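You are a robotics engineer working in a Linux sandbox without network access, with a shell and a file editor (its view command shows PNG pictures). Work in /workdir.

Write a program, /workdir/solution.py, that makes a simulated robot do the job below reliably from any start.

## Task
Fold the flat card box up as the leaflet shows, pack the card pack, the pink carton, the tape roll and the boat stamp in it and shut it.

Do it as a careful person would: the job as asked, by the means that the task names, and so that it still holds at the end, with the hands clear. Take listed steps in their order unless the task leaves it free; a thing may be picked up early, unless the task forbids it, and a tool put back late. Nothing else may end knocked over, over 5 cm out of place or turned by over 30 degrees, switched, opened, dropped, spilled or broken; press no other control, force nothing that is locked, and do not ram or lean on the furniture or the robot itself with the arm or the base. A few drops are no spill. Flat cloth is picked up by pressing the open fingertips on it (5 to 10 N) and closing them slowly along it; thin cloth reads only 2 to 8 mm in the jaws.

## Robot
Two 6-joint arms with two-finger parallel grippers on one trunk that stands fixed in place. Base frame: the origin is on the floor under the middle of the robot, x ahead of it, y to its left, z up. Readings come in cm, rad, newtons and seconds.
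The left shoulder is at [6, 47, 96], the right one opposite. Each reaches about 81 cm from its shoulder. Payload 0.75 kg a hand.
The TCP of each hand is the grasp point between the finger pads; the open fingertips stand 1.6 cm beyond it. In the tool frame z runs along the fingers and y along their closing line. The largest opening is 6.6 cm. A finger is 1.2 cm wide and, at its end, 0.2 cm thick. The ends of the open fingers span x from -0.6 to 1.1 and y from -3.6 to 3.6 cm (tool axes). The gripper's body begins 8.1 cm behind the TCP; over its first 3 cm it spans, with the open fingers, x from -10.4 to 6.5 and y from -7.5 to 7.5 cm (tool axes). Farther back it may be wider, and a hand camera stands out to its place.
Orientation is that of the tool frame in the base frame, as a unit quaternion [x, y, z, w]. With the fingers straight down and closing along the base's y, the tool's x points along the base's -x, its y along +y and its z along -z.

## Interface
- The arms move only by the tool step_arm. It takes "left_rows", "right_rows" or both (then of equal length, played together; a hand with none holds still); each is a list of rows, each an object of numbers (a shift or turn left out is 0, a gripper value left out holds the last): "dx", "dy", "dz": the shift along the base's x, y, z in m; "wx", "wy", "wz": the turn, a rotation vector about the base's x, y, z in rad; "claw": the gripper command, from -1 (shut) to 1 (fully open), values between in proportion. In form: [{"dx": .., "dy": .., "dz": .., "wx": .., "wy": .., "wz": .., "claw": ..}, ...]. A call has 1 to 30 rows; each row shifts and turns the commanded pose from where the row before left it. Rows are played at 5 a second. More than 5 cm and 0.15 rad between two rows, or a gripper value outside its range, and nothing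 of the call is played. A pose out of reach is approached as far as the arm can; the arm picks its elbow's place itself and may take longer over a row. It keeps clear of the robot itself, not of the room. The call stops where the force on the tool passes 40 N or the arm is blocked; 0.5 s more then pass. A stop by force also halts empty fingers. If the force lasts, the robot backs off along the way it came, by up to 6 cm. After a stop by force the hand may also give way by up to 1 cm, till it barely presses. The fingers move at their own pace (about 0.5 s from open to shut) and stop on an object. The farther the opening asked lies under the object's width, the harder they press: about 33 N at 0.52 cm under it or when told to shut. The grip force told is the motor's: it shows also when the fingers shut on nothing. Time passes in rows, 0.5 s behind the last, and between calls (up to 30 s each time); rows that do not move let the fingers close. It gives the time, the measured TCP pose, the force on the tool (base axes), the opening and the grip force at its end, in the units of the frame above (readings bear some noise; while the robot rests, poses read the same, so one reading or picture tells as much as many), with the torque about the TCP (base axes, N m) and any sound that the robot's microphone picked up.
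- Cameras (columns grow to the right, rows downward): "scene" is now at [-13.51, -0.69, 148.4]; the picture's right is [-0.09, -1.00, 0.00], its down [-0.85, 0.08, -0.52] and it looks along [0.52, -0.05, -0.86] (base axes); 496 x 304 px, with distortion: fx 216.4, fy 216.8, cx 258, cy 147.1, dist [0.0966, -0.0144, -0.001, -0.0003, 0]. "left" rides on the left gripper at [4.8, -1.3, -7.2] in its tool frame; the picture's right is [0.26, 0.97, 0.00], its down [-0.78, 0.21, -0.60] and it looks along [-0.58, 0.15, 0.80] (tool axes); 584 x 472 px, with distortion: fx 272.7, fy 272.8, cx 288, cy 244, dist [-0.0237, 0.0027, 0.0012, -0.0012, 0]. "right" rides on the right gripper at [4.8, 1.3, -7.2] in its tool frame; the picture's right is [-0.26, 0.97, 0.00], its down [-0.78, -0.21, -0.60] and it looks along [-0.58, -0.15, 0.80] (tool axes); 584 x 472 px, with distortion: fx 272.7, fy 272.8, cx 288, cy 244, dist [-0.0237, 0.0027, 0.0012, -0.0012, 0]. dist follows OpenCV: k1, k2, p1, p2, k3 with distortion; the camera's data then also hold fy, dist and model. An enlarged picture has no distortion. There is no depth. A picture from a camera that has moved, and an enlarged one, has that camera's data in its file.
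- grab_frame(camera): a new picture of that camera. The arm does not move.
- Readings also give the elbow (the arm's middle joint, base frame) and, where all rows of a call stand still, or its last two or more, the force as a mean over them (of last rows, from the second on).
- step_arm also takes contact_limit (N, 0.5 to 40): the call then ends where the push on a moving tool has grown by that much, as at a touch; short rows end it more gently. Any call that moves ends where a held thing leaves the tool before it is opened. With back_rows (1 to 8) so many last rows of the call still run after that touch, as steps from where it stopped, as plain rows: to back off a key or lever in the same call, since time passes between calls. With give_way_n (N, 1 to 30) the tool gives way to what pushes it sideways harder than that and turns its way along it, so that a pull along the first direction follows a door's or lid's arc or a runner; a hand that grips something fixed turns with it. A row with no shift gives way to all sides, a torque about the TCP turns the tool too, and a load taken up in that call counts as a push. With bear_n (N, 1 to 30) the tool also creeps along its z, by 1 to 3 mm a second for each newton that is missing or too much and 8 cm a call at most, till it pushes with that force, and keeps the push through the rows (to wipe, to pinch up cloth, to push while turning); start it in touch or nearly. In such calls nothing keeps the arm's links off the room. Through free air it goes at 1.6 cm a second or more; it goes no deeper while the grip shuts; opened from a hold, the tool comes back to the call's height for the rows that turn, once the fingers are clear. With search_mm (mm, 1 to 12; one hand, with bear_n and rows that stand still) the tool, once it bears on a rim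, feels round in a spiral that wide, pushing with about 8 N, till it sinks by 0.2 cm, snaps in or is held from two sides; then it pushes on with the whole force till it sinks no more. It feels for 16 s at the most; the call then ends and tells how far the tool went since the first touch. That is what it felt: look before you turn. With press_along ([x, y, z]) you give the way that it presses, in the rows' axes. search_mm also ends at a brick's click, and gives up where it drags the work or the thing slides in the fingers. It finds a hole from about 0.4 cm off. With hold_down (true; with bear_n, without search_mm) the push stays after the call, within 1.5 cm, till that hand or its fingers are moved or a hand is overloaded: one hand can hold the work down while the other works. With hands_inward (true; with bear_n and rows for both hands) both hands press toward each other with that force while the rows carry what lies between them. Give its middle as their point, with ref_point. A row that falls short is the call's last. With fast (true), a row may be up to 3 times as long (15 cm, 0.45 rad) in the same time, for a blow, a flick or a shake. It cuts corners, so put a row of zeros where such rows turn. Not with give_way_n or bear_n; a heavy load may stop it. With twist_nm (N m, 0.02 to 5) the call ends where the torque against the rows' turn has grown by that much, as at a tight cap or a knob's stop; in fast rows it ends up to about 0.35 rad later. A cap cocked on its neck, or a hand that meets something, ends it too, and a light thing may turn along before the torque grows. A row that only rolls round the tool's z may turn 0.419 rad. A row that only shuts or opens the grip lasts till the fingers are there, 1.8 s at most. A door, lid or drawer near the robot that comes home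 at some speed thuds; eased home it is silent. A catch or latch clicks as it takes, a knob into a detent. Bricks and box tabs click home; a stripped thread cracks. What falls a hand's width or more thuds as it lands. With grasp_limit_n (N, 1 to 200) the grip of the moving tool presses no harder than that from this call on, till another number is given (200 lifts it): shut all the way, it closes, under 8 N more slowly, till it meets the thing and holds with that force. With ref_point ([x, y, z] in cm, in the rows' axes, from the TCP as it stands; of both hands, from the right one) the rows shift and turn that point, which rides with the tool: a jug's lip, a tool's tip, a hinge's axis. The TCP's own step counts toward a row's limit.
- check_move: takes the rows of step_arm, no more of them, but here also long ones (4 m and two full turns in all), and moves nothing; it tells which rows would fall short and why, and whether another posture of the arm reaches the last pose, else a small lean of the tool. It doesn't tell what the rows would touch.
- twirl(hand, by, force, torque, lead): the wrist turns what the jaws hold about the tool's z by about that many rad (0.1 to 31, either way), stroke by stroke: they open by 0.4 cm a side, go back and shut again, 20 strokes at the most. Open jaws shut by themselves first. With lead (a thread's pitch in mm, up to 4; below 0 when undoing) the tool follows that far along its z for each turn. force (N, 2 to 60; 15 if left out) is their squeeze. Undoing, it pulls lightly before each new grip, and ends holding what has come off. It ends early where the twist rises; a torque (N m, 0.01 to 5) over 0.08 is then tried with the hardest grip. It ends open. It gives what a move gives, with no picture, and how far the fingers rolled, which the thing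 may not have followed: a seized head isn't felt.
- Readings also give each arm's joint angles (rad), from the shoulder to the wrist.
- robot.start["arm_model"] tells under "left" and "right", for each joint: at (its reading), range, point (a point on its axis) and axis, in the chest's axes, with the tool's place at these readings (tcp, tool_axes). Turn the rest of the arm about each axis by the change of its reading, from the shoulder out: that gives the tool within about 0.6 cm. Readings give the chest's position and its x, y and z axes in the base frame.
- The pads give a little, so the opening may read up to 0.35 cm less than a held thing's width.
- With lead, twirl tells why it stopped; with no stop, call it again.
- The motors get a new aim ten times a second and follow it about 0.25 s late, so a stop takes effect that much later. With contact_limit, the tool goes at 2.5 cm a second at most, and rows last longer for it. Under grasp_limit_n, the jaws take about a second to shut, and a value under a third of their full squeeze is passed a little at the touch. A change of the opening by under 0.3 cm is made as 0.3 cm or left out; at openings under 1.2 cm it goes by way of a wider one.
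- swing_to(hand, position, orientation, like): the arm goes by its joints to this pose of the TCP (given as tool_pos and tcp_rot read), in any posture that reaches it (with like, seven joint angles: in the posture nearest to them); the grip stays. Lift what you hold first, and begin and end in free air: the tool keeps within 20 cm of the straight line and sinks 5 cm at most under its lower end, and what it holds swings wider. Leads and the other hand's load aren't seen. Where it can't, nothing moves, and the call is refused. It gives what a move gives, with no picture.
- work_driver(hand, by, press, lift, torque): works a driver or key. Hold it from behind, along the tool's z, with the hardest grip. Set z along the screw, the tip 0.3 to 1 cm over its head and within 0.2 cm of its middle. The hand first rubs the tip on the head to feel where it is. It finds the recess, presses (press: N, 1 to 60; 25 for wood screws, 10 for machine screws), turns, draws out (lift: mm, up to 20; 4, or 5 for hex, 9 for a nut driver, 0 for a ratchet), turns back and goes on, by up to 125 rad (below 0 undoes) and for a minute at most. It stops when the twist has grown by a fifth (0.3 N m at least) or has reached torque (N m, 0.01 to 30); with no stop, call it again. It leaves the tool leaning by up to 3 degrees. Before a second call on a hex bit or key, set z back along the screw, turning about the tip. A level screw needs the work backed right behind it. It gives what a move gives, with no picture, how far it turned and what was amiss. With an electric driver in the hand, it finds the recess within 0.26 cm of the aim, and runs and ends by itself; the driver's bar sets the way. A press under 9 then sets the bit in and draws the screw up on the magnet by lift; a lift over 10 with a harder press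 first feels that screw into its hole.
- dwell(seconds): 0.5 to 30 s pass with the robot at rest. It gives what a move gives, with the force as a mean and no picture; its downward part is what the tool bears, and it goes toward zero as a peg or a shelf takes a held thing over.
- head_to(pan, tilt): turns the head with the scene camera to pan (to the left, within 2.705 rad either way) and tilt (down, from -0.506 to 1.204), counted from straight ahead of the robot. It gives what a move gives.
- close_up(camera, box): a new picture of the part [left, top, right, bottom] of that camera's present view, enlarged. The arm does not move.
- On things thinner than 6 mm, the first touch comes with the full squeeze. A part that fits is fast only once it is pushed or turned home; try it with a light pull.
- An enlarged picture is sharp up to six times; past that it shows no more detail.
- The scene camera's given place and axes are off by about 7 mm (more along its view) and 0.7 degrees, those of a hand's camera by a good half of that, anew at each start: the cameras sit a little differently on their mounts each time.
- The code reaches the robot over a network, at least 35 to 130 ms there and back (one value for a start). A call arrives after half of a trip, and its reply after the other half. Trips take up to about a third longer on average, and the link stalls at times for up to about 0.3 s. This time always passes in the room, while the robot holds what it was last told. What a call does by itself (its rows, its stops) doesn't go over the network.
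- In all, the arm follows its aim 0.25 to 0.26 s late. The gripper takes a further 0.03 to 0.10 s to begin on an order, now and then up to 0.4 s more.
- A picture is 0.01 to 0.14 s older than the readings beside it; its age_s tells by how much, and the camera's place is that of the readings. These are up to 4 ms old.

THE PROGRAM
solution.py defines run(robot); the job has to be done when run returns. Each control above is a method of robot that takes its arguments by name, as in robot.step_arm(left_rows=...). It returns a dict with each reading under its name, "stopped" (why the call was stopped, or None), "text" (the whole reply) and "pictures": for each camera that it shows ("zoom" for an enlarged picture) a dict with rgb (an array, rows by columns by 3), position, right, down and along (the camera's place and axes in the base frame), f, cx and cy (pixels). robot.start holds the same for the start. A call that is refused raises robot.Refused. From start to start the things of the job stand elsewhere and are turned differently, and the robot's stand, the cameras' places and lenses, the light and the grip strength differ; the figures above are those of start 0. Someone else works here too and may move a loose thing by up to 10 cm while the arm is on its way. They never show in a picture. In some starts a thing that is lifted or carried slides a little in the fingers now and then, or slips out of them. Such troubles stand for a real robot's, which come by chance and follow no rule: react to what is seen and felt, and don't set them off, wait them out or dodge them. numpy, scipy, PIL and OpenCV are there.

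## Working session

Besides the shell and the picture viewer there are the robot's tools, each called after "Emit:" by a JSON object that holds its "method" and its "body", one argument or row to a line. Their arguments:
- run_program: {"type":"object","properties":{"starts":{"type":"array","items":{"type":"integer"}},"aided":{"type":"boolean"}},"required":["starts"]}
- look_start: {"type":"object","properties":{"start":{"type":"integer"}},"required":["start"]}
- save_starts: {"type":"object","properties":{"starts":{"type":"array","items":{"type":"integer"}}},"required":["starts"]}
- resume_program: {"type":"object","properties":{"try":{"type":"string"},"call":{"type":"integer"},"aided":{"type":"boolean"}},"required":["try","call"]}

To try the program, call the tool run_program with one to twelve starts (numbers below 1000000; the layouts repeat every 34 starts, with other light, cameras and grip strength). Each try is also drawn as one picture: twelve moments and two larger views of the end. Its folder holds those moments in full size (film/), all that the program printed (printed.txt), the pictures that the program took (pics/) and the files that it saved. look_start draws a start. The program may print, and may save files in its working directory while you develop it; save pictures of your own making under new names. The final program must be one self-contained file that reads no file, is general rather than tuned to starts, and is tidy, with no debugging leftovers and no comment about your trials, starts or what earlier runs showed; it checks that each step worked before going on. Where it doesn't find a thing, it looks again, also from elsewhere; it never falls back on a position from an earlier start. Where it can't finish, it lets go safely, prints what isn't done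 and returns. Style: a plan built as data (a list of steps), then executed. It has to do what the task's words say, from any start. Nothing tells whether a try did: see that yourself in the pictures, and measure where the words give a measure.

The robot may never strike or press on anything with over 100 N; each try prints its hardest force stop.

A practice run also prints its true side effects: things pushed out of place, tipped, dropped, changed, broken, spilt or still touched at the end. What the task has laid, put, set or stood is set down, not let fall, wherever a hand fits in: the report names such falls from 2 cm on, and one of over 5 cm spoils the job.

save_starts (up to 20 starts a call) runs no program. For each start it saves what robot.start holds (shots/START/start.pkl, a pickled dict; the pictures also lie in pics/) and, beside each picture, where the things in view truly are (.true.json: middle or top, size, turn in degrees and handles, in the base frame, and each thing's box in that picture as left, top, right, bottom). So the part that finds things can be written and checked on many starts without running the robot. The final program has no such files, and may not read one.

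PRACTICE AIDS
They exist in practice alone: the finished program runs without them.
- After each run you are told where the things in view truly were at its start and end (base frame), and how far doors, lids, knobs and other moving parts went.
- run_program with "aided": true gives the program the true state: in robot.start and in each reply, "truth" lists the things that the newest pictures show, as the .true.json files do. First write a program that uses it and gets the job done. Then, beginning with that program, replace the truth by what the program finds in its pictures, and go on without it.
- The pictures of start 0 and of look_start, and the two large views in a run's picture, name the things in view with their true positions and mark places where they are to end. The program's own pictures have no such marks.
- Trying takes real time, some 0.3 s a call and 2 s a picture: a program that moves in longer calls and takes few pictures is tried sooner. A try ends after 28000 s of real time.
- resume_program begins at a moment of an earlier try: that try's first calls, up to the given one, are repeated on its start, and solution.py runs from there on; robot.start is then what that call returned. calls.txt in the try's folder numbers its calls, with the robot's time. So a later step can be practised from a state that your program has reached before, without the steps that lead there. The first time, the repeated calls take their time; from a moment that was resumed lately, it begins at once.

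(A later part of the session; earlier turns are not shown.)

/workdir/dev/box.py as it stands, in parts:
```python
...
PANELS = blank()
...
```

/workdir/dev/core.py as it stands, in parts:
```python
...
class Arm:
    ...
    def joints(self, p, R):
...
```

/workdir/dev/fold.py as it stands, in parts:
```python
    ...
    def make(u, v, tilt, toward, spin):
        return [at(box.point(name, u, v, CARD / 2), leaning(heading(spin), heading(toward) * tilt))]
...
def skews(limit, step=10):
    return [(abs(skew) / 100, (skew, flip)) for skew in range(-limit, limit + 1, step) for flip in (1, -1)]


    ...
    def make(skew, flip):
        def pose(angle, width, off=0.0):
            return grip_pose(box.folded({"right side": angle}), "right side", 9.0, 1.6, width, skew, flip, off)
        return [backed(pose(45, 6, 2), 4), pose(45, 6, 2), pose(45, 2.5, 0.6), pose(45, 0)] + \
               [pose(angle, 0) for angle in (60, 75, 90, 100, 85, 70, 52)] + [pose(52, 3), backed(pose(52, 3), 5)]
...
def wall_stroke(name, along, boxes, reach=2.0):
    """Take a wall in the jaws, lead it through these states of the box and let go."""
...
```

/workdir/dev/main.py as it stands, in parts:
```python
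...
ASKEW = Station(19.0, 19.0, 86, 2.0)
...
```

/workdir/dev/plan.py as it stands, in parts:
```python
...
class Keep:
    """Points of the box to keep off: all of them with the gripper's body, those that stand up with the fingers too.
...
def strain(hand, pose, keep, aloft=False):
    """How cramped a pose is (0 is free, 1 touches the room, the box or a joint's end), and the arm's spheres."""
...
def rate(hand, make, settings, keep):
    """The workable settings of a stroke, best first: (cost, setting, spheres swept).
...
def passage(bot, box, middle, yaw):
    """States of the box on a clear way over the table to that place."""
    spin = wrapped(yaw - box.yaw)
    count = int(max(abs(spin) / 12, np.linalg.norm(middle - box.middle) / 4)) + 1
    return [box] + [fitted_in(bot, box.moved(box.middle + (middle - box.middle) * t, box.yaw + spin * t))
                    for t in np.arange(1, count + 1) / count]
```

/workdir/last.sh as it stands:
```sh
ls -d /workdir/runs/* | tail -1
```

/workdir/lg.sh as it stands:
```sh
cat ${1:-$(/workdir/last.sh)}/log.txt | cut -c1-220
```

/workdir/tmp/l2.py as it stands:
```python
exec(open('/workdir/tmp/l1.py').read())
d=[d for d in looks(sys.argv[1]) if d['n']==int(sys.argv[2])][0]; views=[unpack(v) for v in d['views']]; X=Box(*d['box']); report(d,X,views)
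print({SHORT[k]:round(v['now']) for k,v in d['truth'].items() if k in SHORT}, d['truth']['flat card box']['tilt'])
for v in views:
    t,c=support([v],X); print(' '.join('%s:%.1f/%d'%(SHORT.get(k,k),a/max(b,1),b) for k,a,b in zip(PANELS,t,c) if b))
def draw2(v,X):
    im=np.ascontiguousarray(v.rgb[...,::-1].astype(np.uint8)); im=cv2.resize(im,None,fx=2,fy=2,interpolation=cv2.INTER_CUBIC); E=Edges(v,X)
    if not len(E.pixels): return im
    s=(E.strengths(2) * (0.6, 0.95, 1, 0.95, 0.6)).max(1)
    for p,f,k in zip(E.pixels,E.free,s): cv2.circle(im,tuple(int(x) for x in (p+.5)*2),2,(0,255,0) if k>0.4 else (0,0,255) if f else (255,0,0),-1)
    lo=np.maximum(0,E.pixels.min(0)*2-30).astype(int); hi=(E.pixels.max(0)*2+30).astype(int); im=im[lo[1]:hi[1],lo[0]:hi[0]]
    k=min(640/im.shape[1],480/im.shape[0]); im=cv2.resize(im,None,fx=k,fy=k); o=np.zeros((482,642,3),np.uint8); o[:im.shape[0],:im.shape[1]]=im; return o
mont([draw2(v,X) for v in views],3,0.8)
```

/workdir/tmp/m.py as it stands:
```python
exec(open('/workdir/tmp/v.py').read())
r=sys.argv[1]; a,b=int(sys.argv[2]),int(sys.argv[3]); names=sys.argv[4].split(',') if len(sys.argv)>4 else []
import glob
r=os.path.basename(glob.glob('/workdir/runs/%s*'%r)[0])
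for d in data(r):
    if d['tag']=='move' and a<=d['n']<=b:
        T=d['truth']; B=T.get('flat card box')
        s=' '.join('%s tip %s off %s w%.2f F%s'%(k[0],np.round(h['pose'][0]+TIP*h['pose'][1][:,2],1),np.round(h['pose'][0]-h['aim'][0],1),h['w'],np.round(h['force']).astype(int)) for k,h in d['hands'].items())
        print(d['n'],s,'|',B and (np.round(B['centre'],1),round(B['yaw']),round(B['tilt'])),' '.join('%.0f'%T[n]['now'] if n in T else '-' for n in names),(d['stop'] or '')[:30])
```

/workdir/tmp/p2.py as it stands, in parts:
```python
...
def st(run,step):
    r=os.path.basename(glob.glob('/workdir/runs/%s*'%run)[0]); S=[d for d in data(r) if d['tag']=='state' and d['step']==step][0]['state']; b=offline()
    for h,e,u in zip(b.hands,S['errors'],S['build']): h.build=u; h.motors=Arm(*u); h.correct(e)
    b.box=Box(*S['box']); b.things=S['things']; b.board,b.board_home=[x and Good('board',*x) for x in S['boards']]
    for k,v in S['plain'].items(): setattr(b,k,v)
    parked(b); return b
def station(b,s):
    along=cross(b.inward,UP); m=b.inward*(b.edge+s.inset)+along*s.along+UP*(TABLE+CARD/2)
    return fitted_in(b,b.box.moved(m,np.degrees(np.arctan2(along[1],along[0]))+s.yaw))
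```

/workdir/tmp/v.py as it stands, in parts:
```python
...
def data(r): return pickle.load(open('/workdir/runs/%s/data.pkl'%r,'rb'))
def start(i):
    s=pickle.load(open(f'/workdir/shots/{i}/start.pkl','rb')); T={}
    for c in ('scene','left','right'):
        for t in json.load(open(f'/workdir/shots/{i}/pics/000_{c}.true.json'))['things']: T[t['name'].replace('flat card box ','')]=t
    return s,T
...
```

```bash
cd /workdir; for r in $(ls -d runs/* | tail -4); do echo == $r; ./lg.sh $r | grep -v "confirm 0.[6-9]" | tail -n +22; done | cut -c1-150
```

```text
== runs/067_start1
  look 181 0.74 [34.7  7.7] -53 err [0.5 0.2] 1 rs:82 rfe:-24 rbe:-25 ls:22
STEP stand up the left side 181
   cost 0.42 [0.32 0.1  0.  ] ((3, 15, 10, 15, 1), (3, -4, 15, 270, 45))
  look 219 0.76 [34.5  7.3] -53 err [0.5 0.2] 1 rs:83 ls:81 lfe:-19 lbe:-23
STEP fold in the right front ear 219
   cost 0.06 [0.01 0.05 0.  ] ((0, 0, 1), (-5, 10, 0, 0, 135))
  look 258 0.75 [34.4  7.4] -53 err [0.5 0.2] 1 rs:83 rfe:90 ls:81
STEP fold in the left back ear 258
   cost 0.35 [0.3  0.05 0.  ] ((30, 0, -1), (5, -10, 0, 0, 0))
  look 315 0.74 [34.3  7.4] -53 err [0.5 0.2] 1 rs:83 ls:81 lbe:93
STEP fold in the left front ear 315
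  bring [37.01 10.97] 42 cost 0.15
   carry left 0.5116320593071347 9 9 [(0.51, 'left')]
  look 331 0.75 [32.6 11.4] -33 err [0.4 0.2] 1 rs:82 ls:53 lfe:-18(19)
  look 335 0.75 [32.6 11.4] -33 err [0.4 0.2] 1 rs:82 ls:55 lfe:-18(19)
  bring [37.01 10.97] 42 cost 0.15
   carry left 0.01532529779406139 8 8 [(0.02, 'left')]
  TROUBLE the card isn't in the left hand's jaws
  look 357 0.73 [32.6 11.4] -33 err [0.4 0.2] 1 rs:82 ls:54 lfe:-18(-6)
  bring [37.01 10.97] 42 cost 0.15
   carry left 0.01387533143979985 8 8 [(0.01, 'left')]
  TROUBLE the card isn't in the left hand's jaws
  look 379 0.72 [32.6 11.4] -33 err [0.4 0.2] 1 rs:82 ls:54 lfe:-18(-6)
  bring [37.01 10.97] 42 cost 0.15
   carry left 0.01384090110246053 8 8 [(0.01, 'left')]
  TROUBLE the card isn't in the left hand's jaws
  look 401 0.73 [32.6 11.4] -33 err [0.4 0.2] 1 rs:82 ls:54 lfe:-18(-6)
  bring [37.01 10.97] 42 cost 0.15
   carry left 0.014216928412029518 8 8 [(0.01, 'left')]
  TROUBLE the card isn't in the left hand's jaws
  look 423 0.73 [32.6 11.4] -33 err [0.4 0.1] 1 rs:82 ls:54 lfe:-18(-6)
  TROUBLE there is no room for the hands
  look 428 0.74 [32.6 11.4] -33 err [0.4 0.1] 1 rs:82 ls:54 lfe:0(-6)
STEP fold in the left front ear 428
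  bring [37.01 10.97] 42 cost 0.15
   carry left 0.008548817577326553 8 8 [(0.01, 'left')]
  TROUBLE the card isn't in the left hand's jaws
  look 449 0.73 [32.6 11.4] -33 err [0.4 0.1] 1 rs:82 ls:54
  bring [37.01 10.97] 42 cost 0.15
   carry left 0.00901347248559953 8 8 [(0.01, 'left')]
  TROUBLE the card isn't in the left hand's jaws
  look 471 0.73 [32.6 11.5] -33 err [0.4 0.2] 1 rs:82 ls:54
  bring [37.01 10.97] 42 cost 0.15
   carry left 0.009418648136122884 8 8 [(0.01, 'left')]
  TROUBLE the card isn't in the left hand's jaws
  look 493 0.73 [32.6 11.4] -33 err [0.3 0.1] 1 rs:82 ls:54
  bring [37.01 10.97] 42 cost 0.15
   carry left 0.009080893132740207 8 8 [(0.01, 'left')]
  TROUBLE the card isn't in the left hand's jaws
  look 515 0.73 [32.7 11.5] -33 err [0.4 0.2] 1 rs:82 ls:57
  bring [37.01 10.97] 42 cost 0.15
   carry left 0.008864536971159164 8 8 [(0.01, 'left')]
  TROUBLE the card isn't in the left hand's jaws
  look 537 0.74 [32.7 11.5] -33 err [0.4 0.2] 1 rs:82 ls:62
  TROUBLE there is no room for the hands
  look 542 0.75 [32.7 11.5] -33 err [0.4 0.2] 1 rs:82 ls:63 lfe:-2
STEP fold in the left front ear 542
  bring [37.01 10.97] 42 cost 0.15
   carry left 0.01390151148008911 8 8 [(0.01, 'left')]
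  TROUBLE the card isn't in the left hand's jaws
  look 563 0.74 [32.7 11.5] -33 err [0.4 0.2] 1 rs:82 ls:62
  bring [37.01 10.97] 42 cost 0.15
   carry left 0.011655054459442751 8 8 [(0.01, 'left')]
  TROUBLE the card isn't in the left hand's jaws
  look 585 0.74 [32.7 11.5] -33 err [0.4 0.2] 1 rs:82 ls:62
  bring [37.01 10.97] 42 cost 0.15
   carry left 0.011635170798447867 8 8 [(0.01, 'left')]
  TROUBLE the card isn't in the left hand's jaws
  look 607 0.74 [32.7 11.5] -33 err [0.4 0.2] 1 rs:82 ls:62
  bring [37.01 10.97] 42 cost 0.15
   carry left 0.011433143583082514 8 8 [(0.01, 'left')]
  TROUBLE the card isn't in the left hand's jaws
  look 629 0.74 [32.7 11.5] -33 err [0.4 0.2] 1 rs:82 ls:62
  bring [37.01 10.97] 42 cost 0.15
   carry left 0.011334726155356951 8 8 [(0.01, 'left')]
  TROUBLE the card isn't in the left hand's jaws
  look 650 0.74 [32.7 11.5] -33 err [0.4 0.2] 1 rs:82 ls:62
  TROUBLE there is no room for the hands
  look 655 0.75 [32.7 11.5] -33 err [0.4 0.2] 1 rs:82 ls:63 lfe:-2
STEP fold in the left front ear 655
  bring [37.01 10.97] 42 cost 0.15
   carry left 0.013703184259425424 8 8 [(0.01, 'left')]
  TROUBLE the card isn't in the left hand's jaws
  look 676 0.74 [32.7 11.5] -33 err [0.4 0.2] 1 rs:82 ls:62
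  bring [37.01 10.97] 42 cost 0.15
   carry left 0.011801943950149553 8 8 [(0.01, 'left')]
  TROUBLE the card isn't in the left hand's jaws
  look 698 0.74 [32.7 11.5] -33 err [0.4 0.2] 1 rs:82 ls:62
  bring [37.01 10.97] 42 cost 0.15
   carry left 0.011192362182088772 8 8 [(0.01, 'left')]
  TROUBLE the card isn't in the left hand's jaws
  look 720 0.74 [32.7 11.5] -33 err [0.4 0.2] 1 rs:82 ls:62
  bring [37.01 10.97] 42 cost 0.15
   carry left 0.012001277178820071 8 8 [(0.01, 'left')]
  TROUBLE the card isn't in the left hand's jaws
  look 742 0.74 [32.7 11.5] -33 err [0.4 0.2] 1 rs:82 ls:62
  bring [37.01 10.97] 42 cost 0.15
   carry left 0.012057419233286881 8 8 [(0.01, 'left')]
  TROUBLE the card isn't in the left hand's jaws
  look 764 0.74 [32.7 11.5] -33 err [0.4 0.2] 1 rs:82 ls:62
  TROUBLE there is no room for the hands
  look 769 0.75 [32.7 11.5] -33 err [0.4 0.2] 1 rs:82 ls:63 lfe:-2
end 2068 cpu 110 {'step_arm': (533, 1709), 'head_to': (1, 1), 'grab_frame': (170, 207), 'close_up': (65, 42)}
== runs/067_start3
  look 190 0.70 [34.8  8. ] -54 err [0.8 0.4] -0 rs:82 rfe:-28 rbe:-28 ls:21
STEP stand up the left side 190
  bring [36.63  6.93] -55 cost 0.33
   carry right 0.1122607868057161 2 2 [(0.11, 'right')]
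  look 208 0.70 [35.9  7.3] -53 err [0.8 0.3] 0 rs:80 ls:20
   cost 0.36 [0.26 0.1  0.  ] ((3, 15, 25, 15, 1), (3, -4, 15, 225, 0))
  look 245 0.72 [36.   6.8] -54 err [0.9 0.2] 1 rs:81 ls:79 lfe:-15 lbe:-14
STEP fold in the right front ear 245
   cost 0.07 [0.02 0.05 0.  ] ((0, 0, 1), (-5, 10, 0, 0, 135))
   STOP 267 stopped in row 1 (right hand): the force on the tool passed its limit at 40 N (the reading
  TROUBLE the right hand was stopped
  look 283 0.75 [35.8 10.2] -61 err [0.9 0.2] 1 rs:82 rfe:26 ls:81
  look 287 0.75 [35.8 10.2] -61 err [0.9 0.2] 1 rs:82 rfe:26 ls:81
STEP fold in the right front ear 287
  bring [36.63  6.93] -55 cost 0.08
   carry left 0.0 2 2 [(0.0, 'left'), (0.16, 'right')]
  look 302 0.74 [36.7  7.3] -55 err [1.  0.3] 0 rs:82 ls:80
   cost 0.10 [0.05 0.05 0.  ] ((0, 0, 1), (-5, 10, 0, 0, 135))
  look 335 0.73 [36.6  7.3] -55 err [0.9 0.3] 0 rs:81 rfe:91 ls:80
STEP fold in the left back ear 335
   cost 0.35 [0.3  0.05 0.  ] ((30, 0, -1), (5, -10, 0, 0, 0))
  look 371 0.73 [36.6  7.2] -55 err [0.9 0.3] 0 rs:81 ls:79 lbe:91
STEP fold in the left front ear 371
  bring [37.69 10.82] 41 cost 0.15
   carry left 0.326189645827145 9 9 [(0.33, 'left')]
  look 386 0.75 [37.4 10.3] 39 err [0.8 0.3] -0 rs:79 ls:79
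   cost 0.14 [0.09 0.05 0.  ] ((0, 0, 1), (5, 10, 0, 0, 45))
  look 423 0.75 [37.7 10.5] 40 err [0.9 0.4] -0 rs:81 ls:79 lfe:91
STEP fold in the right back ear 423
   cost 0.15 [0.   0.15 0.  ] ((0, 0, -1), (-5, -10, 15, 225, 0))
  look 457 0.76 [37.6 10.4] 40 err [0.8 0.3] 1 rs:82 rbe:97 ls:79
STEP roll the front wall and lock its tabs 457
  bring [34.86  1.63] -22 cost 0.61
   carry left 0.8987534801256921 7 7 [(0.92, 'left'), (0.9, 'left'), (0.91, 'right')]
  look 473 0.73 [35.4  1.9] -20 err [0.9 0.3] 0 rs:83 ls:80
   cost 0.59 [0.07 0.26 0.5 ] ((0, 30, 0, 20, 1), (-4, 0, 30, 90, 180))
   SOUND 522 heard: click, click
  look 532 0.73 [35.7  1.6] -21 err [0.8 0.3] 1 fw:77(89) wt:95(81) iw:77(98)
STEP roll the front wall and lock its tabs 532
   cost 0.53 [0.02 0.25 0.5 ] ((0, 30, 0, 20, 1), (-4, 0, 30, 90, 180))
   confirm 0.53
  TROUBLE the tabs didn't click
  look 613 0.73 [34.9  1.3] -23 err [0.8 0.4] -0 fw:77(89) wt:97(82) iw:74(97)
STEP roll the front wall and lock its tabs 613
   cost 0.55 [0.03 0.27 0.5 ] ((0, 30, 0, 20, 1), (-4, 0, 30, 90, 180))
   confirm 0.54
  TROUBLE the tabs didn't click
  look 700 0.69 [34.2  1. ] -26 err [0.9 0.3] 0 fw:88 wt:84 iw:105(96)
STEP raise the back wall 700
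   cost 0.36 [0.3  0.06 0.  ] ((30, 1), (-3, 0, -1))
  look 725 0.67 [34.6  1.9] -26 err [0.9 0.3] 1 bw:29 lid:4
STEP bend the left lid wing 725
   cost 0.30 [0.2 0.1 0. ] ((1.7, -65, -1, 20), (-3, 2, 15, 225, 0))
  look 762 0.63 [35.1  1.3] -38 err [0.8 0.3] 0 bw:31 lid:1 llw:61
STEP bend the right lid wing 762
  bring [35.43  2.47] -7 cost 0.40
   carry left 0.0002828231227863514 4 4 [(0.0, 'left'), (0.27, 'right'), (0.11, 'right')]
  look 780 0.68 [35.7  2. ] -10 err [0.9 0.3] -0 
   cost 0.45 [0.35 0.1  0.  ] ((-1.7, 75, 1, 20), (-3, 2, 15, 225, 0))
  look 818 0.63 [35.3  2.6] -5 err [0.8 0.5] 1 bw:36(32) lid:-2(2) rlw:68
STEP crease the left lid wing 818
  bring [35.43  2.47] -17 cost 0.26
   carry left 0.0 2 2 [(0.23, 'left'), (0.0, 'left'), (0.3, 'right'), (0.01, 'right')]
  look 835 0.67 [35.4  2.6] -15 err [0.9 0.5] 0 
   cost 0.32 [0.22 0.1  0.  ] ((1.7, -60, -1, 3.2, 0), (-3, 2, 15, 225, 0))
  look 871 0.68 [35.3  2.5] -15 err [0.8 0.4] 0 fw:78(89) bw:34 lid:0 llw:60
STEP crease the left lid wing 871
   cost 0.26 [0.16 0.1  0.  ] ((1.7, -70, 1, 3.2, 0), (-3, 2, 15, 225, 0))
   STOP 892 stopped in row 3 (left hand): the held thing left the tool; the commanded pose is now the 
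  look 912 0.68 [34.8  2.7] -15 err [0.9 0.4] -0 fw:78(89) bw:33 lid:4 llw:87
STEP crease the right lid wing 912
   cost 0.26 [0.16 0.1  0.  ] ((-1.7, 70, -1, 3.2, 0), (-3, 2, 15, 225, 0))
   STOP 929 stopped in row 3 (left hand): the held thing left the tool; the commanded pose is now the 
  look 949 0.68 [35.2  3.3] -10 err [0.8 0.4] -0 fw:79(89) bw:31 lid:3 rlw:78
STEP crease the right lid wing 949
   cost 0.27 [0.16 0.1  0.  ] ((-1.7, 70, -1, 3.2, 0), (-3, 2, 15, 225, 0))
  look 984 0.69 [35.2  3.4] -9 err [0.8 0.4] 0 fw:81(89) wt:90(81) bw:30 lid:3 rlw:100
STEP bend the lid flap 984
   cost 0.31 [0.01 0.29 0.12] ((-3, 0, -1, 0), (3, 0, 30, 270, 90))
   confirm 0.59
  look 1017 0.68 [36.   3.3] -24 err [0.8 0.2] 0 fw:79(89) bw:29 lid:5 flap:47
STEP pack the tape roll 1017
   cost 0.00
   board 0.53 [57.25 -8.75 74.  ] 132
   good 1020 tape roll 0.80 [51.4 -8.5 74.9] 0 err [0.8 0.3 0. ] -41
   options [(1.21, 'left', (45, -38, 1, 0)), (0.15, 'right', (135, -10, 1, 0))] 2.122591734965937
   good 1023 tape roll 0.61 [51.6 -8.5 74.9] 0 err [1.  0.3 0. ] -41
  TROUBLE the tape roll has moved
  look 1033 0.69 [36.   3.3] -24 err [0.8 0.2] 0 fw:79(89)
STEP pack the tape roll 1033
   cost 0.00
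   board 0.53 [57.25 -8.75 74.  ] 132
   good 1035 tape roll 0.80 [51.4 -8.5 74.9] 0 err [0.8 0.3 0. ] -41
   options [(1.21, 'left', (45, -38, 1, 0)), (0.15, 'right', (135, -10, 1, 0))] 2.122591734965937
   good 1038 tape roll 0.65 [51.6 -8.5 74.9] 0 err [1.  0.3 0. ] -41
  TROUBLE the tape roll has moved
  look 1048 0.69 [36.   3.3] -24 err [0.8 0.2] 0 fw:79(89)
STEP pack the tape roll 1048
   cost 0.00
   board 0.53 [57.25 -8.75 74.  ] 132
   good 1050 tape roll 0.80 [51.4 -8.5 74.9] 0 err [0.8 0.3 0. ] -41
   options [(1.21, 'left', (45, -38, 1, 0)), (0.15, 'right', (135, -10, 1, 0))] 2.122591734965937
   good 1053 tape roll 0.66 [51.6 -8.5 74.9] 0 err [1.  0.3 0. ] -41
  TROUBLE the tape roll has moved
  look 1063 0.69 [36.   3.3] -24 err [0.8 0.2] 0 fw:79(89)
STEP pack the tape roll 1063
   cost 0.00
   board 0.53 [57.25 -8.75 74.  ] 132
   good 1065 tape roll 0.80 [51.4 -8.5 74.9] 0 err [0.8 0.3 0. ] -41
   options [(1.21, 'left', (45, -38, 1, 0)), (0.15, 'right', (135, -10, 1, 0))] 2.122591734965937
   good 1068 tape roll 0.71 [51.6 -8.5 74.9] 0 err [1.  0.3 0. ] -41
   good 1089 tape roll 0.83 [37.4  0.1 74.3] 21 err [ 0.8  0.3 -0. ] -34
  look 1094 0.68 [36.   3.3] -24 err [0.8 0.3] 0 fw:79(89)
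STEP pack the pink carton 1094
   cost 0.00
   board 0.63 [57.  -8.5 74. ] 132
   good 1096 pink carton 0.93 [64.6 -9.1 74.9] 303 err [0.9 0.5 0. ] 0
   options [(1.24, 'right', (0, 30, -1, 0))] 12.32968724433644
  TROUBLE the pink carton has moved
  look 1109 0.68 [36.   3.3] -24 err [0.8 0.3] 0 fw:79(89) wt:89(81)
STEP pack the pink carton 1109
   cost 0.00
   board 0.63 [57.  -8.5 74. ] 132
   good 1111 pink carton 0.93 [64.6 -9.1 74.9] 303 err [0.9 0.5 0. ] 0
   options [(1.24, 'right', (0, 30, -1, 0))] 12.32968724433644
   board 0.58 [ 45.5  -15.25  74.  ] 124
   good 1126 pink carton 0.93 [ 53.2 -16.5  74.9] 300 err [0.8 0.3 0. ] 1
   options [(0.21, 'right', (0, 20, -1, 0))] -1.2510915519782202
   good 1128 pink carton 0.79 [ 53.5 -16.5  74.9] 300 err [1.1 0.3 0. ] 1
   good 1150 pink carton 0.91 [39.5  4.2 74.3] 336 err [ 0.8  0.4 -0. ] 1
  look 1155 0.67 [36.2  3.1] -24 err [0.8 0.2] 0 fw:79(89) wt:90(81)
STEP pack the card pack 1155
   cost 0.00
   board 0.60 [ 45.75 -15.    74.  ] 126
   good 1157 card pack 0.98 [48.1 -8.7 74.9] 309 err [0.8 0.4 0. ] -1
   options [(0.89, 'left', (90, -38, 1, 0)), (0.44, 'right', (90, 0, 1, 0))] -0.5209041934317185
   good 1160 card pack 0.68 [49.  -9.9 74.9] 309 err [ 1.7 -0.8  0. ] -1
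  TROUBLE the card pack has moved
  look 1170 0.67 [36.2  3.1] -24 err [0.8 0.2] 0 fw:79(89) wt:90(81)
STEP pack the card pack 1170
   cost 0.00
   board 0.60 [ 45.75 -15.    74.  ] 126
   good 1173 card pack 0.98 [48.1 -8.7 74.9] 309 err [0.8 0.4 0. ] -1
   options [(0.89, 'left', (90, -38, 1, 0)), (0.44, 'right', (90, 0, 1, 0))] -0.5209041934317185
   good 1176 card pack 0.96 [48.2 -9.  74.9] 309 err [0.9 0.1 0. ] -1
   good 1197 card pack 0.96 [32.9  5.  74.3] 336 err [ 0.7  0.2 -0. ] 0
  look 1202 0.67 [36.4  3.5] -24 err [0.9 0.3] 0 fw:79(89) wt:91(81)
STEP pack the boat stamp 1202
   cost 0.00
   board 0.76 [ 45.75 -14.75  74.  ] 126
   good 1205 boat stamp 0.97 [ 44.9 -20.8  74.9] 315 err [0.7 0.3 0. ] -1
   options [(0.88, 'right', (0, 20, -1, 0))] -10.488258811829859
   good 1207 boat stamp 0.93 [ 45.2 -20.9  74.9] 318 err [1.  0.2 0. ] 2
   confirm 0.56
   good 1226 boat stamp 0.92 [42.3  1.1 74.3] 246 err [0.9 0.2 0. ] 0
  look 1231 0.66 [36.3  3.4] -24 err [0.8 0.2] -0 fw:79(89) wt:91(81)
STEP put the board back 1231
   cost 0.00
   board 0.75 [ 45.5 -14.5  74. ] 126
   board 0.81 [57.25 -8.5  74.  ] 120
  look 1249 0.68 [36.3  3.4] -24 err [0.8 0.2] -0 fw:79(89) wt:92(81)
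STEP shut the lid 1249
   cost 0.21 [0.04 0.15 0.15] ((-2, 0, 1), (0, 45, 15, 1))
   STOP 1266 stopped in row 4 (right hand): the held thing left the tool; the commanded pose is now the
  TROUBLE the right hand was stopped
  look 1281 0.32 [37.5  2.9] -29 err [3.1 4. ] 1 wt:91(82) bw:38(47) lid:50(19) flap:44(50)
  look 1285 0.33 [55.8 -7.5] 29 err [21.4 -6.4] 59 fw:76(89) wt:90(82) bw:63(47) lid:72(19) flap:95(50)
  look 1289 0.56 [97.   3.7] 66 err [62.6  4.8] 96 wt:92(82) bw:56(47) lid:104(19) flap:-10(50)
STEP shut the lid 1289
  bring [35.43  2.47] -17 cost 0.15
  TROUBLE there is no room to move the box
  look 1292 0.57 [97.5  4.1] 61 err [63.1  5.2] 91 wt:92(82) bw:57(47) lid:105(19) flap:-10(50)
  bring [35.43  2.47] -17 cost 0.15
  TROUBLE there is no room to move the box
  look 1296 0.58 [97.6  4.2] 60 err [63.2  5.3] 90 wt:92(82) bw:57(47) lid:105(19) flap:-10(50)
  bring [35.43  2.47] -17 cost 0.15
  TROUBLE there is no room to move the box
  look 1300 0.58 [97.4  4.1] 63 err [63.   5.2] 93 wt:92(82) bw:57(47) lid:105(19) flap:-10(50)
  bring [35.43  2.47] -17 cost 0.15
  TROUBLE there is no room to move the box
  look 1304 0.57 [97.4  4.1] 61 err [63.   5.2] 91 wt:92(82) bw:57(47) lid:105(19) flap:-11(50)
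  bring [35.43  2.47] -17 cost 0.15
  TROUBLE there is no room to move the box
  look 1308 0.58 [97.6  4.1] 60 err [63.2  5.2] 90 wt:92(82) bw:57(47) lid:105(19) flap:-11(50)
  TROUBLE there is no room for the hands
  look 1312 0.40 [97.3  4.1] 58 err [62.9  5.2] 88 wt:92(82) bw:59(47) lid:102(19) flap:-10(50)
  look 1316 0.44 [97.4  4.1] 58 err [63.   5.2] 88 wt:92(82) bw:58(47) lid:104(19) flap:-11(50)
  look 1320 0.44 [97.3  4.1] 59 err [62.9  5.2] 89 wt:92(82) bw:57(47) lid:104(19) flap:-11(50)
end 3197 cpu 219 {'step_arm': (987, 2675), 'head_to': (1, 2), 'grab_frame': (236, 236), 'close_up': (97, 66)}
== runs/067_start5
  look 179 0.73 [35.   7.2] -54 err [0.4 0.3] 0 rs:82 rfe:-26 rbe:-27 ls:22
STEP stand up the left side 179
   cost 0.38 [0.28 0.1  0.  ] ((3, 15, 25, 15, 1), (3, -4, 15, 225, 45))
  look 216 0.74 [34.9  6.8] -54 err [0.4 0.3] 1 rs:82 ls:80 lfe:-20 lbe:-21
STEP fold in the right front ear 216
   cost 0.05 [0.   0.05 0.  ] ((0, 0, 1), (-5, 10, 0, 0, 135))
  look 256 0.75 [34.8  6.9] -55 err [0.4 0.4] 0 rs:83 rfe:92 ls:80
STEP fold in the left back ear 256
   cost 0.35 [0.3  0.05 0.  ] ((30, 0, -1), (5, -10, 0, 0, 0))
  look 291 0.74 [35.   6.7] -56 err [0.4 0.3] 0 rs:83 ls:80 lbe:41
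STEP fold in the left back ear 291
   cost 0.15 [0.1  0.05 0.  ] ((10, 0, 1), (5, -10, 0, 0, 0))
  look 331 0.74 [34.8  6.7] -55 err [0.4 0.3] 0 rs:82 ls:80 lbe:36
STEP fold in the left back ear 331
   cost 0.15 [0.1  0.05 0.  ] ((10, 0, -1), (5, -10, 0, 0, 0))
  look 366 0.74 [34.7  6.5] -55 err [0.4 0.4] -0 rs:82 ls:80 lbe:93
STEP fold in the left front ear 366
  bring [37.48 10.61] 41 cost 0.16
   carry left 0.4691254900427476 10 10 [(0.47, 'left')]
  look 382 0.73 [36.8 10.2] 38 err [0.3 0.3] 0 rs:81 ls:81 lfe:-19(-35)
   cost 0.11 [0.06 0.05 0.  ] ((0, 0, 1), (5, 10, 0, 0, 45))
  look 419 0.75 [36.8 10.3] 39 err [0.3 0.4] 1 rs:82 ls:78 lfe:91
STEP fold in the right back ear 419
   cost 0.14 [0.   0.14 0.  ] ((0, 0, -1), (-5, -14, 0, 0, 0))
  look 455 0.75 [36.7 10.3] 39 err [0.3 0.4] -0 rs:82 rbe:95 ls:78
STEP roll the front wall and lock its tabs 455
  bring [34.65  1.41] -22 cost 0.67
   carry left 0.8680723437878244 7 7 [(0.87, 'left'), (0.96, 'left'), (0.94, 'right')]
  look 474 0.73 [36.4  2.9] -13 err [0.3 0.4] 0 rs:81 ls:79
  bring [34.65  1.41] -22 cost 0.66
   carry right 0.3438345511412192 2 2 [(0.92, 'left'), (0.63, 'left'), (0.34, 'right'), (0.73, 'right')]
  look 489 0.73 [35.1  2. ] -21 err [0.3 0.4] 0 rs:82 ls:78
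   cost 0.65 [0.07 0.33 0.5 ] ((0, 30, 0, 20, 1), (-4, 0, 30, 90, 180))
   STOP 531 stopped in row 1 (right hand): the force on the tool passed its limit at 44 N (the reading
  TROUBLE the right hand was stopped
  look 548 0.72 [35.3  2.6] -18 err [0.3 0.5] -0 fw:56 wt:34 iw:5(1)
STEP roll the front wall and lock its tabs 548
  bring [38.89 -0.  ] -34 cost 1.24
   carry right 0.3049364515425253 3 3 [(1.0, 'left'), (0.3, 'right')]
  look 563 0.71 [38.2  1. ] -32 err [0.4 0.5] 1 rs:77 ls:73
   cost 1.27 [0.82 0.25 0.45] ((2, 30, 0, 10, 1), (-4, 0, 30, 90, 225))
  TROUBLE the tabs didn't click
  look 657 0.70 [40.5  5. ] -44 err [0.4 0.5] -0 fw:57 wt:33 iw:4
  look 661 0.71 [40.5  5. ] -44 err [0.4 0.5] -0 fw:57 wt:33 iw:4
STEP roll the front wall and lock its tabs 661
  bring [38.89 -0.  ] -34 cost 1.25
   carry left 0.0658641351112447 3 3 [(0.07, 'left'), (0.28, 'right'), (1.03, 'right')]
  look 680 0.67 [40.6  0.2] -33 err [0.5 0.4] 0 rs:80 ls:65
  bring [38.89 -0.  ] -34 cost 1.22
   carry left 0.08565272191285873 2 2 [(0.09, 'left'), (0.34, 'right'), (0.51, 'right')]
  look 700 0.74 [39.   0.4] -34 err [0.4 0.4] -0 rs:82 ls:64
   cost 1.21 [0.83 0.22 0.39] ((2, 30, 0, 10, 1), (-4, 0, 30, 90, 225))
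  TROUBLE the left arm can't get to [37.  7. 79.]
  look 785 0.60 [39.3  1.9] -41 err [0.5 0.4] 1 fw:40(48) wt:37(32) iw:8(0) rs:80(54) ls:65(77) lbe:87(70)
STEP roll the front wall and lock its tabs 785
  bring [34.65  1.41] -22 cost 0.97
   carry right 0.2 3 3 [(0.2, 'right')]
   confirm 0.57
  TROUBLE the card isn't in the right hand's jaws
  look 807 0.74 [39.7  1.3] -41 err [0.3 0.4] 0 rs:46 ls:78 lbe:86(70)
  bring [34.65  1.41] -12 cost 0.73
   carry left 0.25645789573417666 3 4 [(0.26, 'left'), (1.18, 'right'), (0.68, 'right')]
  TROUBLE the card isn't in the left hand's jaws
  look 828 0.70 [40.9 -0. ] -36 err [0.4 0.5] 0 rs:47 ls:80 lbe:86(70)
  bring [34.65  1.41] -12 cost 0.71
   carry left 0.744071615539646 3 3 [(0.74, 'left'), (0.74, 'right')]
  look 847 0.72 [36.7  1.7] -19 err [0.3 0.5] 0 rs:47 ls:73 lbe:85(70)
  bring [34.65  1.41] -12 cost 0.68
   carry right 1.2366383113020245 2 2 [(1.24, 'right')]
  look 862 0.73 [35.4  1.5] -16 err [0.3 0.4] 1 rs:50 ls:73 lbe:83(70)
   cost 0.66 [0.26 0.4  0.  ] ((2, 30, 0, 10, 1), (-4, 2, 30, 90, 180))
   STOP 914 stopped in row 1 (right hand): the force on the tool passed its limit at 43 N (the reading
  TROUBLE the right hand was stopped
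  look 931 0.72 [35.9  2.2] -14 err [0.3 0.5] 0 fw:57 wt:53(36) iw:6(1) lbe:83(69)
end 2580 cpu 249 {'step_arm': (734, 2130), 'head_to': (1, 1), 'grab_frame': (144, 163), 'close_up': (57, 37)}
== runs/067_start8
  look 153 0.64 [34.7  6.7] -53 err [-0.6 -0.2] 1 rs:52(47) ls:25
   cost 0.18 [0.08 0.1  0.  ] ((3, 30, 25, 0, -1), (-3, 4, 15, 90, 135))
   confirm 0.56
  look 185 0.72 [34.6  6.6] -54 err [-0.6 -0.3] 0 rs:81 rfe:-24 rbe:-24 ls:26
STEP stand up the left side 185
   cost 0.41 [0.31 0.1  0.  ] ((3, 15, 10, 15, 1), (3, -4, 15, 270, 45))
  look 220 0.74 [34.7  6.5] -55 err [-0.6 -0.2] 0 rs:82 ls:80 lfe:-16 lbe:-20
STEP fold in the right front ear 220
   cost 0.05 [0.   0.05 0.  ] ((0, 0, 1), (-5, 10, 0, 0, 135))
  look 257 0.74 [34.7  6.5] -55 err [-0.6 -0.2] 0 rs:82 rfe:90 ls:80
STEP fold in the left back ear 257
   cost 0.35 [0.3  0.05 0.  ] ((30, 0, -1), (5, -10, 0, 0, 90))
  look 294 0.74 [34.5  6.3] -54 err [-0.6 -0.2] 1 rs:82 ls:81 lbe:94
STEP fold in the left front ear 294
  bring [35.84 10.97] 41 cost 0.12
   carry left 0.7566417458814656 9 9 [(0.76, 'left')]
  look 311 0.73 [35.8 10.5] 36 err [-0.8 -0.2] -1 rs:83(79) ls:80
   cost 0.16 [0.11 0.05 0.  ] ((0, 0, 1), (5, 10, 0, 0, 45))
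  look 347 0.72 [35.8 10.6] 37 err [-0.8 -0.3] 0 rs:84(80) ls:78 lfe:90
STEP fold in the right back ear 347
   cost 0.08 [0.   0.08 0.  ] ((0, 0, -1), (-5, -14, 0, 0, 0))
  look 384 0.72 [35.6 10.5] 38 err [-0.7 -0.2] -0 rs:85(80) rbe:96 ls:77
STEP roll the front wall and lock its tabs 384
  bring [35.78 -0.99] -22 cost 0.60
   carry left 0.11907661899425219 4 6 [(0.12, 'left')]
  look 398 0.73 [36.1  3.7] 4 err [-0.6 -0.2] 0 rs:83 ls:78
  look 402 0.73 [36.1  3.7] 4 err [-0.6 -0.2] 0 rs:83 ls:78
  bring [35.78 -0.99] -22 cost 0.62
   carry right 0.7691604780226107 4 4 [(0.78, 'left'), (0.8, 'right'), (0.77, 'right')]
  look 418 0.72 [36.3 -0.5] -19 err [-0.6 -0.2] 1 rs:85(80) ls:78
   cost 0.59 [0.06 0.28 0.5 ] ((0, 30, 0, 20, 1), (-4, 0, 30, 90, 180))
  TROUBLE the tabs didn't click
  look 480 0.71 [34.4 -0.9] -19 err [-0.6 -0.2] 0 fw:4 wt:14(23) iw:13(-1)
STEP roll the front wall and lock its tabs 480
   cost 0.67 [0.07 0.35 0.5 ] ((0, 30, 0, 20, 1), (-4, 0, 30, 90, 180))
   STOP 518 stopped in row 2 (right hand): the held thing left the tool; the commanded pose is now the
   STOP 519 stopped in row 1 (right hand): the held thing left the tool; the commanded pose is now the
   SOUND 531 heard: click, click
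  look 541 0.68 [34.2 -1.2] -19 err [-0.6 -0.3] 0 fw:85(89) wt:92(83) iw:95
STEP raise the back wall 541
  bring [34.58  1.63] -17 cost 0.36
   carry right 0.006248206652349596 2 2 [(0.39, 'left'), (0.01, 'left'), (0.14, 'right'), (0.01, 'right')]
   confirm 0.54
  look 558 0.70 [34.7  1.3] -17 err [-0.6 -0.2] 1 wt:93(83)
   cost 0.32 [0.2  0.06 0.24] ((20, 1), (-3, 0, -1))
  look 583 0.70 [34.7  1.6] -17 err [-0.6 -0.2] 1 bw:6 lid:29(25)
STEP raise the back wall 583
   cost 0.32 [0.2  0.06 0.24] ((20, 1), (-3, 0, -1))
  look 605 0.70 [34.6  1.6] -16 err [-0.6 -0.2] 1 bw:5(10) lid:36(29) flap:1(12)
STEP raise the back wall 605
   cost 0.32 [0.2  0.06 0.24] ((20, 1), (-3, 0, -1))
  look 629 0.70 [34.8  1.6] -16 err [-0.5 -0.3] 1 wt:95(86) bw:6(10) lid:39(32) flap:3(12)
STEP raise the back wall 629
   cost 0.32 [0.2  0.06 0.25] ((20, 1), (-3, 0, -1))
  look 653 0.69 [34.6  1.7] -15 err [-0.6 -0.2] 1 wt:95(86) bw:5(10) lid:42(34) flap:4(12)
end 1864 cpu 131 {'step_arm': (493, 1581), 'head_to': (1, 1), 'grab_frame': (114, 122), 'close_up': (45, 28)}
```

```bash
cd /workdir; python3 tmp/m.py 067_start1 315 352 "left side,left front ear" | cut -c1-150; python3 tmp/l2.py 067_start1 331 | head -2
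```

```text
316 l tip [27.7 13.  88.9] off [-0.  -1.3  2.8] w2.98 F[1 0 3] | (array([33.8,  7.2, 74.2]), -54, 0) 79 -22 
317 l tip [27.1 14.  86.2] off [-0.5 -0.4  0.1] w2.98 F[ 1 -1  3] | (array([33.8,  7.2, 74.2]), -54, 0) 79 -22 
321 l tip [27.6 14.4 82.3] off [-0.  -0.   0.2] w2.98 F[ 0 -1  2] | (array([33.8,  7.2, 74.2]), -54, 0) 79 -22 
322 l tip [27.6 14.6 80. ] off [-0.   0.1 -0.1] w2.98 F[ 1 -1  3] | (array([33.8,  7.2, 74.2]), -54, 0) 79 -22 
323 l tip [27.9 13.8 76. ] off [-0.2 -0.2 -0.1] w0.21 F[-3  4  3] | (array([33.7,  7.2, 74.2]), -54, 0) 80 -22 
324 l tip [26.6 11.3 76.1] off [-3.9  7.9 -4.9] w0.21 F[-2  5  4] | (array([34.4,  7.7, 74.2]), -31, 1) 79 -22 
325 l tip [26.  11.5 77.9] off [-4.4  8.1 -3.2] w1.99 F[ 0  0 -5] | (array([34.4,  7.6, 74.1]), -31, 0) 79 -22 
326 l tip [22.9 16.8 76.7] off [-2.5  5.1 -8.2] w2.42 F[  9 -13   3] | (array([32.2, 10.2, 74.8]), -38, 5) 42 19 
327 l tip [25.  49.3 95.1] off [-4.2 12.9  0.5] w6.59 F[5 2 1] | (array([32.2, 11.2, 74.1]), -34, 0) 53 19 
328 l tip [24.1 45.4 92. ] off [-4.9  9.3 -2.7] w6.59 F[0 0 3] | (array([32.2, 11.2, 74.1]), -34, 0) 53 19 
337 l tip [  9.6  21.6 100.6] off [-31.7  15.3  14.4] w3.00 F[ 0  3 -2] | (array([32.2, 11.2, 74.1]), -34, 0) 53 -6 
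338 l tip [14.2 -0.9 90. ] off [-27.2  -7.4   3.8] w3.00 F[-1  7  1] | (array([32.2, 11.2, 74.1]), -34, 0) 53 -6 
342 l tip [37.3 16.7 80.1] off [-3.5  9.7 -2. ] w3.00 F[-1  1  2] | (array([32.2, 11.2, 74.1]), -34, 0) 53 -6 
343 l tip [35.1 11.  79.2] off [-6.   3.9 -0.9] w3.00 F[ 4 -5  0] | (array([32.2, 11.2, 74.1]), -34, 0) 53 -6 
344 l tip [35.  13.7 78.6] off [-6.   6.6 -1.5] w3.00 F[ 7 -9 -4] | (array([32.2, 11.2, 74.1]), -34, 0) 53 -6 
345 l tip [35.7 12.6 79.8] off [-5.4  5.5 -0.3] w3.00 F[ 5 -6 -3] | (array([32.2, 11.2, 74.1]), -34, 0) 53 -6 
346 l tip [35.1 12.9 79.2] off [-5.9  5.8 -0.9] w3.00 F[ 8 -8 -3] | (array([32.2, 11.2, 74.1]), -34, 0) 53 -6 
347 l tip [36.4 11.7 76.5] off [-4.2  4.3  0.4] w0.00 F[-5  4  2] | (array([32.2, 11.2, 74.1]), -34, 0) 53 -6 
348 l tip [36.1 12.  76. ] off [-0.3  0.3 -0.5] w3.00 F[ 8 -7 -4] | (array([32.2, 11.2, 74.1]), -34, 0) 53 -6 
349 l tip [36.1 12.  76. ] off [-0.3  0.3 -0.5] w3.00 F[ 6 -8 -4] | (array([32.2, 11.2, 74.1]), -34, 0) 53 -6 
350 l tip [36.2 11.9 78.4] off [-0.3  0.3  0.9] w3.00 F[ 6 -7 -6] | (array([32.2, 11.2, 74.1]), -34, 0) 53 -6 
351 l tip [35.7 12.5 82. ] off [-1.   1.   1.5] w3.00 F[ 7 -8 -3] | (array([32.2, 11.2, 74.1]), -34, 0) 54 -6 
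352 l tip [34.9 13.6 86.5] off [-2.2  2.3  2. ] w3.00 F[ 5 -7 -2] | (array([32.2, 11.2, 74.1]), -34, 0) 54 -6 
331 0.75 ['0.79', '0.72', '0.73'] err [0.36 0.2 ] 1.1 rs:82 ls:53 lfe:-18(19)
{'llw': 1, 'lbe': 92, 'ls': 53, 'rfe': 90, 'iw': 0, 'wt': 1, 'lid': -1, 'bw': 1, 'fw': 5, 'lfe': 19, 'flap': 0, 'rlw': 0, 'rbe': -23, 'rs': 81} 0
```

View /workdir/tmp/a.png

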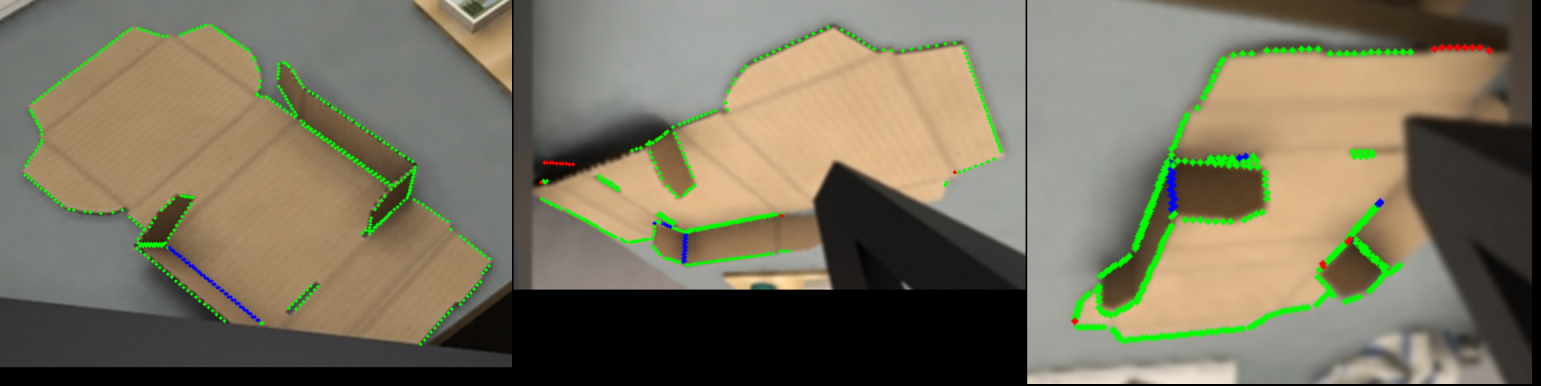

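```bash
cd /workdir; cat > tmp/t5.py <<'E'
exec(open('/workdir/tmp/p2.py').read())
b=st('067_start1',6); h=b.left; h.bot.box=b.box
for d in data('067_start1'):
    if d['tag']=='move' and 322<=d['n']<=348 and 'left' in d['hands']:
        x=d['hands']['left']; s,_=strain(h,(*x['pose'],0),Keep([])); print(d['n'],h.arm.joints(*x['aim'][:2]),h.arm.joints(*x['pose']),'%.2f'%s,h.why)
s,T=start(1); m=s['arm_model']['left']; print(np.array(m['range']).T, m['at']); print(h.errors[:6])
box=b.box; goal=station(b,ASKEW); states=passage(b,box,goal.middle,goal.yaw); make=wall_stroke('left side',-1,states)
R=rate(h,make,skews(40),Keep([box],PANELS)); print([(round(c,2),s) for c,s,_ in R])
for p in make(*R[0][1]): s,_=strain(h,p,Keep([box],PANELS)); print(p[0],'%.2f'%s,h.why,h.arm.joints(*p[:2]))
E
python3 tmp/t5.py; sed -n '322,329p' runs/067_start1/calls.txt
```

```text
322 [-1.03  1.07  1.86  0.08  0.61  1.5 ] [-1.02  1.07  1.87  0.07  0.61  1.5 ] 0.00 0
323 [-1.03  0.95  1.85  0.08  0.5   1.5 ] [-1.03  0.95  1.85  0.07  0.51  1.51] 0.09 1
324 [-1.16  0.69  1.14  0.22  1.17 -0.34] [-1.13  0.92  1.79  0.22  0.53  0.88] 0.61 1
325 [-1.16  0.69  1.14  0.22  1.17 -0.34] [-1.14  0.96  1.78  0.21  0.62  0.87] 0.03 1
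326 [-1.15  1.13  1.75  0.18  0.81  0.9 ] [-1.06  1.07  2.05 -0.09  0.42  2.2 ] 0.25 0
327 [ 0.04  1.77  2.24 -0.65  1.12  1.8 ] [ 0.54  1.88  2.21 -0.35  1.34  2.33] 0.00 0
328 [ 0.04  1.77  2.24 -0.65  1.12  1.8 ] [ 0.49  1.75  2.3  -0.46  1.32  2.25] 0.00 0
337 [-0.87  0.54  0.69  0.02  1.55  1.33] [-1.42  1.99  2.11 -0.02  1.05  1.1 ] 0.00 0
338 [-0.87  0.54  0.69  0.02  1.55  1.33] [-1.46  1.06  1.47  0.11  0.86  0.54] 0.00 0
342 [-0.87  0.5   0.75  0.02  1.45  1.34] [-0.72  0.74  1.29 -0.12  1.24  1.53] 0.00 0
343 [-0.87  0.48  0.77  0.02  1.41  1.34] [-0.91  0.73  1.28  0.01  1.11  1.21] 0.00 0
344 [-0.87  0.48  0.77  0.02  1.41  1.34] [-0.86  0.73  1.32 -0.01  1.14  1.29] 0.00 0
345 [-0.87  0.48  0.77  0.02  1.41  1.34] [-0.87  0.74  1.28 -0.01  1.16  1.29] 0.00 0
346 [-0.87  0.48  0.77  0.02  1.41  1.34] [-0.87  0.75  1.32 -0.01  1.12  1.29] 0.00 0
347 [-0.87  0.44  0.83  0.02  1.3   1.34] [-0.87  0.65  1.24  0.    1.1   1.29] 0.00 0
348 [-0.87  0.65  1.24  0.    1.1   1.29] [-0.87  0.65  1.27  0.    1.08  1.29] 0.00 0
[[-3.05 -1.82  0.    0.03 -3.05 -1.83 -3.05]
 [ 3.05  1.22  0.    3.11  3.05  2.2   3.05]] [1.04964, 0.22445, 0.0, 1.25926, 0.00297, 1.67447, 1.04528]
[ 0.03 -0.    0.01 -0.05 -0.   -0.03]
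[(np.float64(0.51), (0, 1)), (np.float64(0.61), (-10, 1)), (np.float64(0.86), (10, 1)), (np.float64(0.93), (-20, 1))]
[27.51 14.67 81.64] 0.00 0 [-1.03  1.07  1.86  0.08  0.61  1.5 ]
[27.89 14.16 77.69] 0.04 1 [-1.03  0.95  1.85  0.08  0.5   1.5 ]
[27.89 14.16 77.69] 0.04 1 [-1.03  0.95  1.85  0.08  0.5   1.5 ]
[26.99 13.15 77.69] 0.18 1 [-1.08  0.94  1.83  0.16  0.53  1.17]
[26.41 11.92 77.69] 0.55 1 [-1.12  0.92  1.78  0.22  0.57  0.87]
[26.19 10.53 77.69] 0.71 1 [-1.16  0.88  1.72  0.26  0.63  0.61]
[26.36  9.07 77.69] 0.72 1 [-1.18  0.84  1.63  0.27  0.7   0.38]
[26.92  7.61 77.69] 0.58 1 [-1.19  0.79  1.53  0.27  0.79  0.17]
[27.88  6.23 77.69] 0.24 1 [-1.18  0.73  1.42  0.26  0.87 -0.01]
[29.19  5.03 77.69] 0.00 1 [-1.17  0.67  1.3   0.25  0.96 -0.18]
[30.82  4.05 77.69] 0.00 0 [-1.15  0.61  1.17  0.23  1.05 -0.35]
[30.82  4.05 77.69] 0.00 0 [-1.15  0.61  1.17  0.23  1.05 -0.35]
[30.22  3.52 82.63] 0.00 0 [-1.16  0.69  1.14  0.22  1.17 -0.34]
322 642.9 s step_arm
323 645.8 s step_arm
324 647.8 s step_arm
325 649.2 s step_arm
326 652.8 s step_arm
327 659.5 s step_arm
328 660.9 s step_arm
329 661.0 s close_up
```

```bash
cd /workdir; grep -rhi "short" runs/*/log.txt runs/*/printed.txt 2>/dev/null | cut -c1-330 | sed 's/[0-9]\+/N/g' | sort | uniq -c | sort -rn | head -8; grep -l check_move dev/old/*.py; grep -h -B3 -A12 check_move dev/old/e1*.py dev/old/e[2-9].py | head -60
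```

```text
      1 rail -N N right hand would fall short: row N, N, N, N, N, N, N, N, N, N, N (row N: the arm would meet the robot's body; short by N.N cm and N.N rad; no clear posture reaches the last pose from here)
      1 rail -N N right hand would fall short: row N, N, N, N, N, N, N, N, N, N (row N: the arm would meet the robot's body; short by N.N cm and N.N rad; no clear posture reaches the last pose from here)
      1 rail -N N right hand would fall short: row N, N, N, N, N, N, N, N (row N: the arm would meet the robot's body; short by N.N cm and N.N rad; no clear posture reaches the last pose from here; it does with the tool turned by [N.N, N.N, N.N] rad about the base axes)
      1 cam+x -N N right hand would fall short: row N, N, N, N, N, N, N, N, N, N, N (row N: the arm would meet the robot's body; short by N.N cm and N.N rad; no clear posture reaches the last pose from here)
      1 cam+x -N N right hand would fall short: row N, N, N, N, N, N, N, N, N (row N: the arm would meet the robot's body; short by N.N cm and N.N rad; no clear posture reaches the last pose from here)
      1 block+x -N N right hand would fall short: row N, N, N, N, N, N, N, N, N, N, N, N, N (row N: the arm would meet the robot's body; short by N.N cm and N.N rad; no clear posture reaches the last pose from here)
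      1 block+x -N N right hand would fall short: row N, N, N, N, N, N, N, N, N, N (row N: the arm would meet the robot's body; short by N.N cm and N.N rad; no clear posture reaches the last pose from here)
      1 block+x -N N right hand would fall short: row N, N, N, N, N, N, N, N, N (row N: the arm would meet the robot's body; short by N.N cm and N.N rad; no clear posture reaches the last pose from here)
dev/old/e15.py
            transit(H,(np.array([38,y,92.]),R,0))
            for z in (76,80,84,88):
                p,_=H.pose
                r=robot.check_move(right_rows=shifts([np.array([34,y,z])-p]+[[-1,0,0]]*24)); log(nm,y,z,r['text'][:330].replace('\n',' '))
    transit(H,(np.array([32,-5,92.]),frame(-UP,[0,-1,0]),6.6)); b.call('grab_frame',camera='right')
    transit(H,(np.array([32,-5,92.]),frame(-UP,[0,1,0]),6.6)); b.call('grab_frame',camera='right')
    transit(H,(np.array([34,-15,82.]),tilted([0,1,0],[20,0,0]),6.6)); b.call('grab_frame',camera='right')
```

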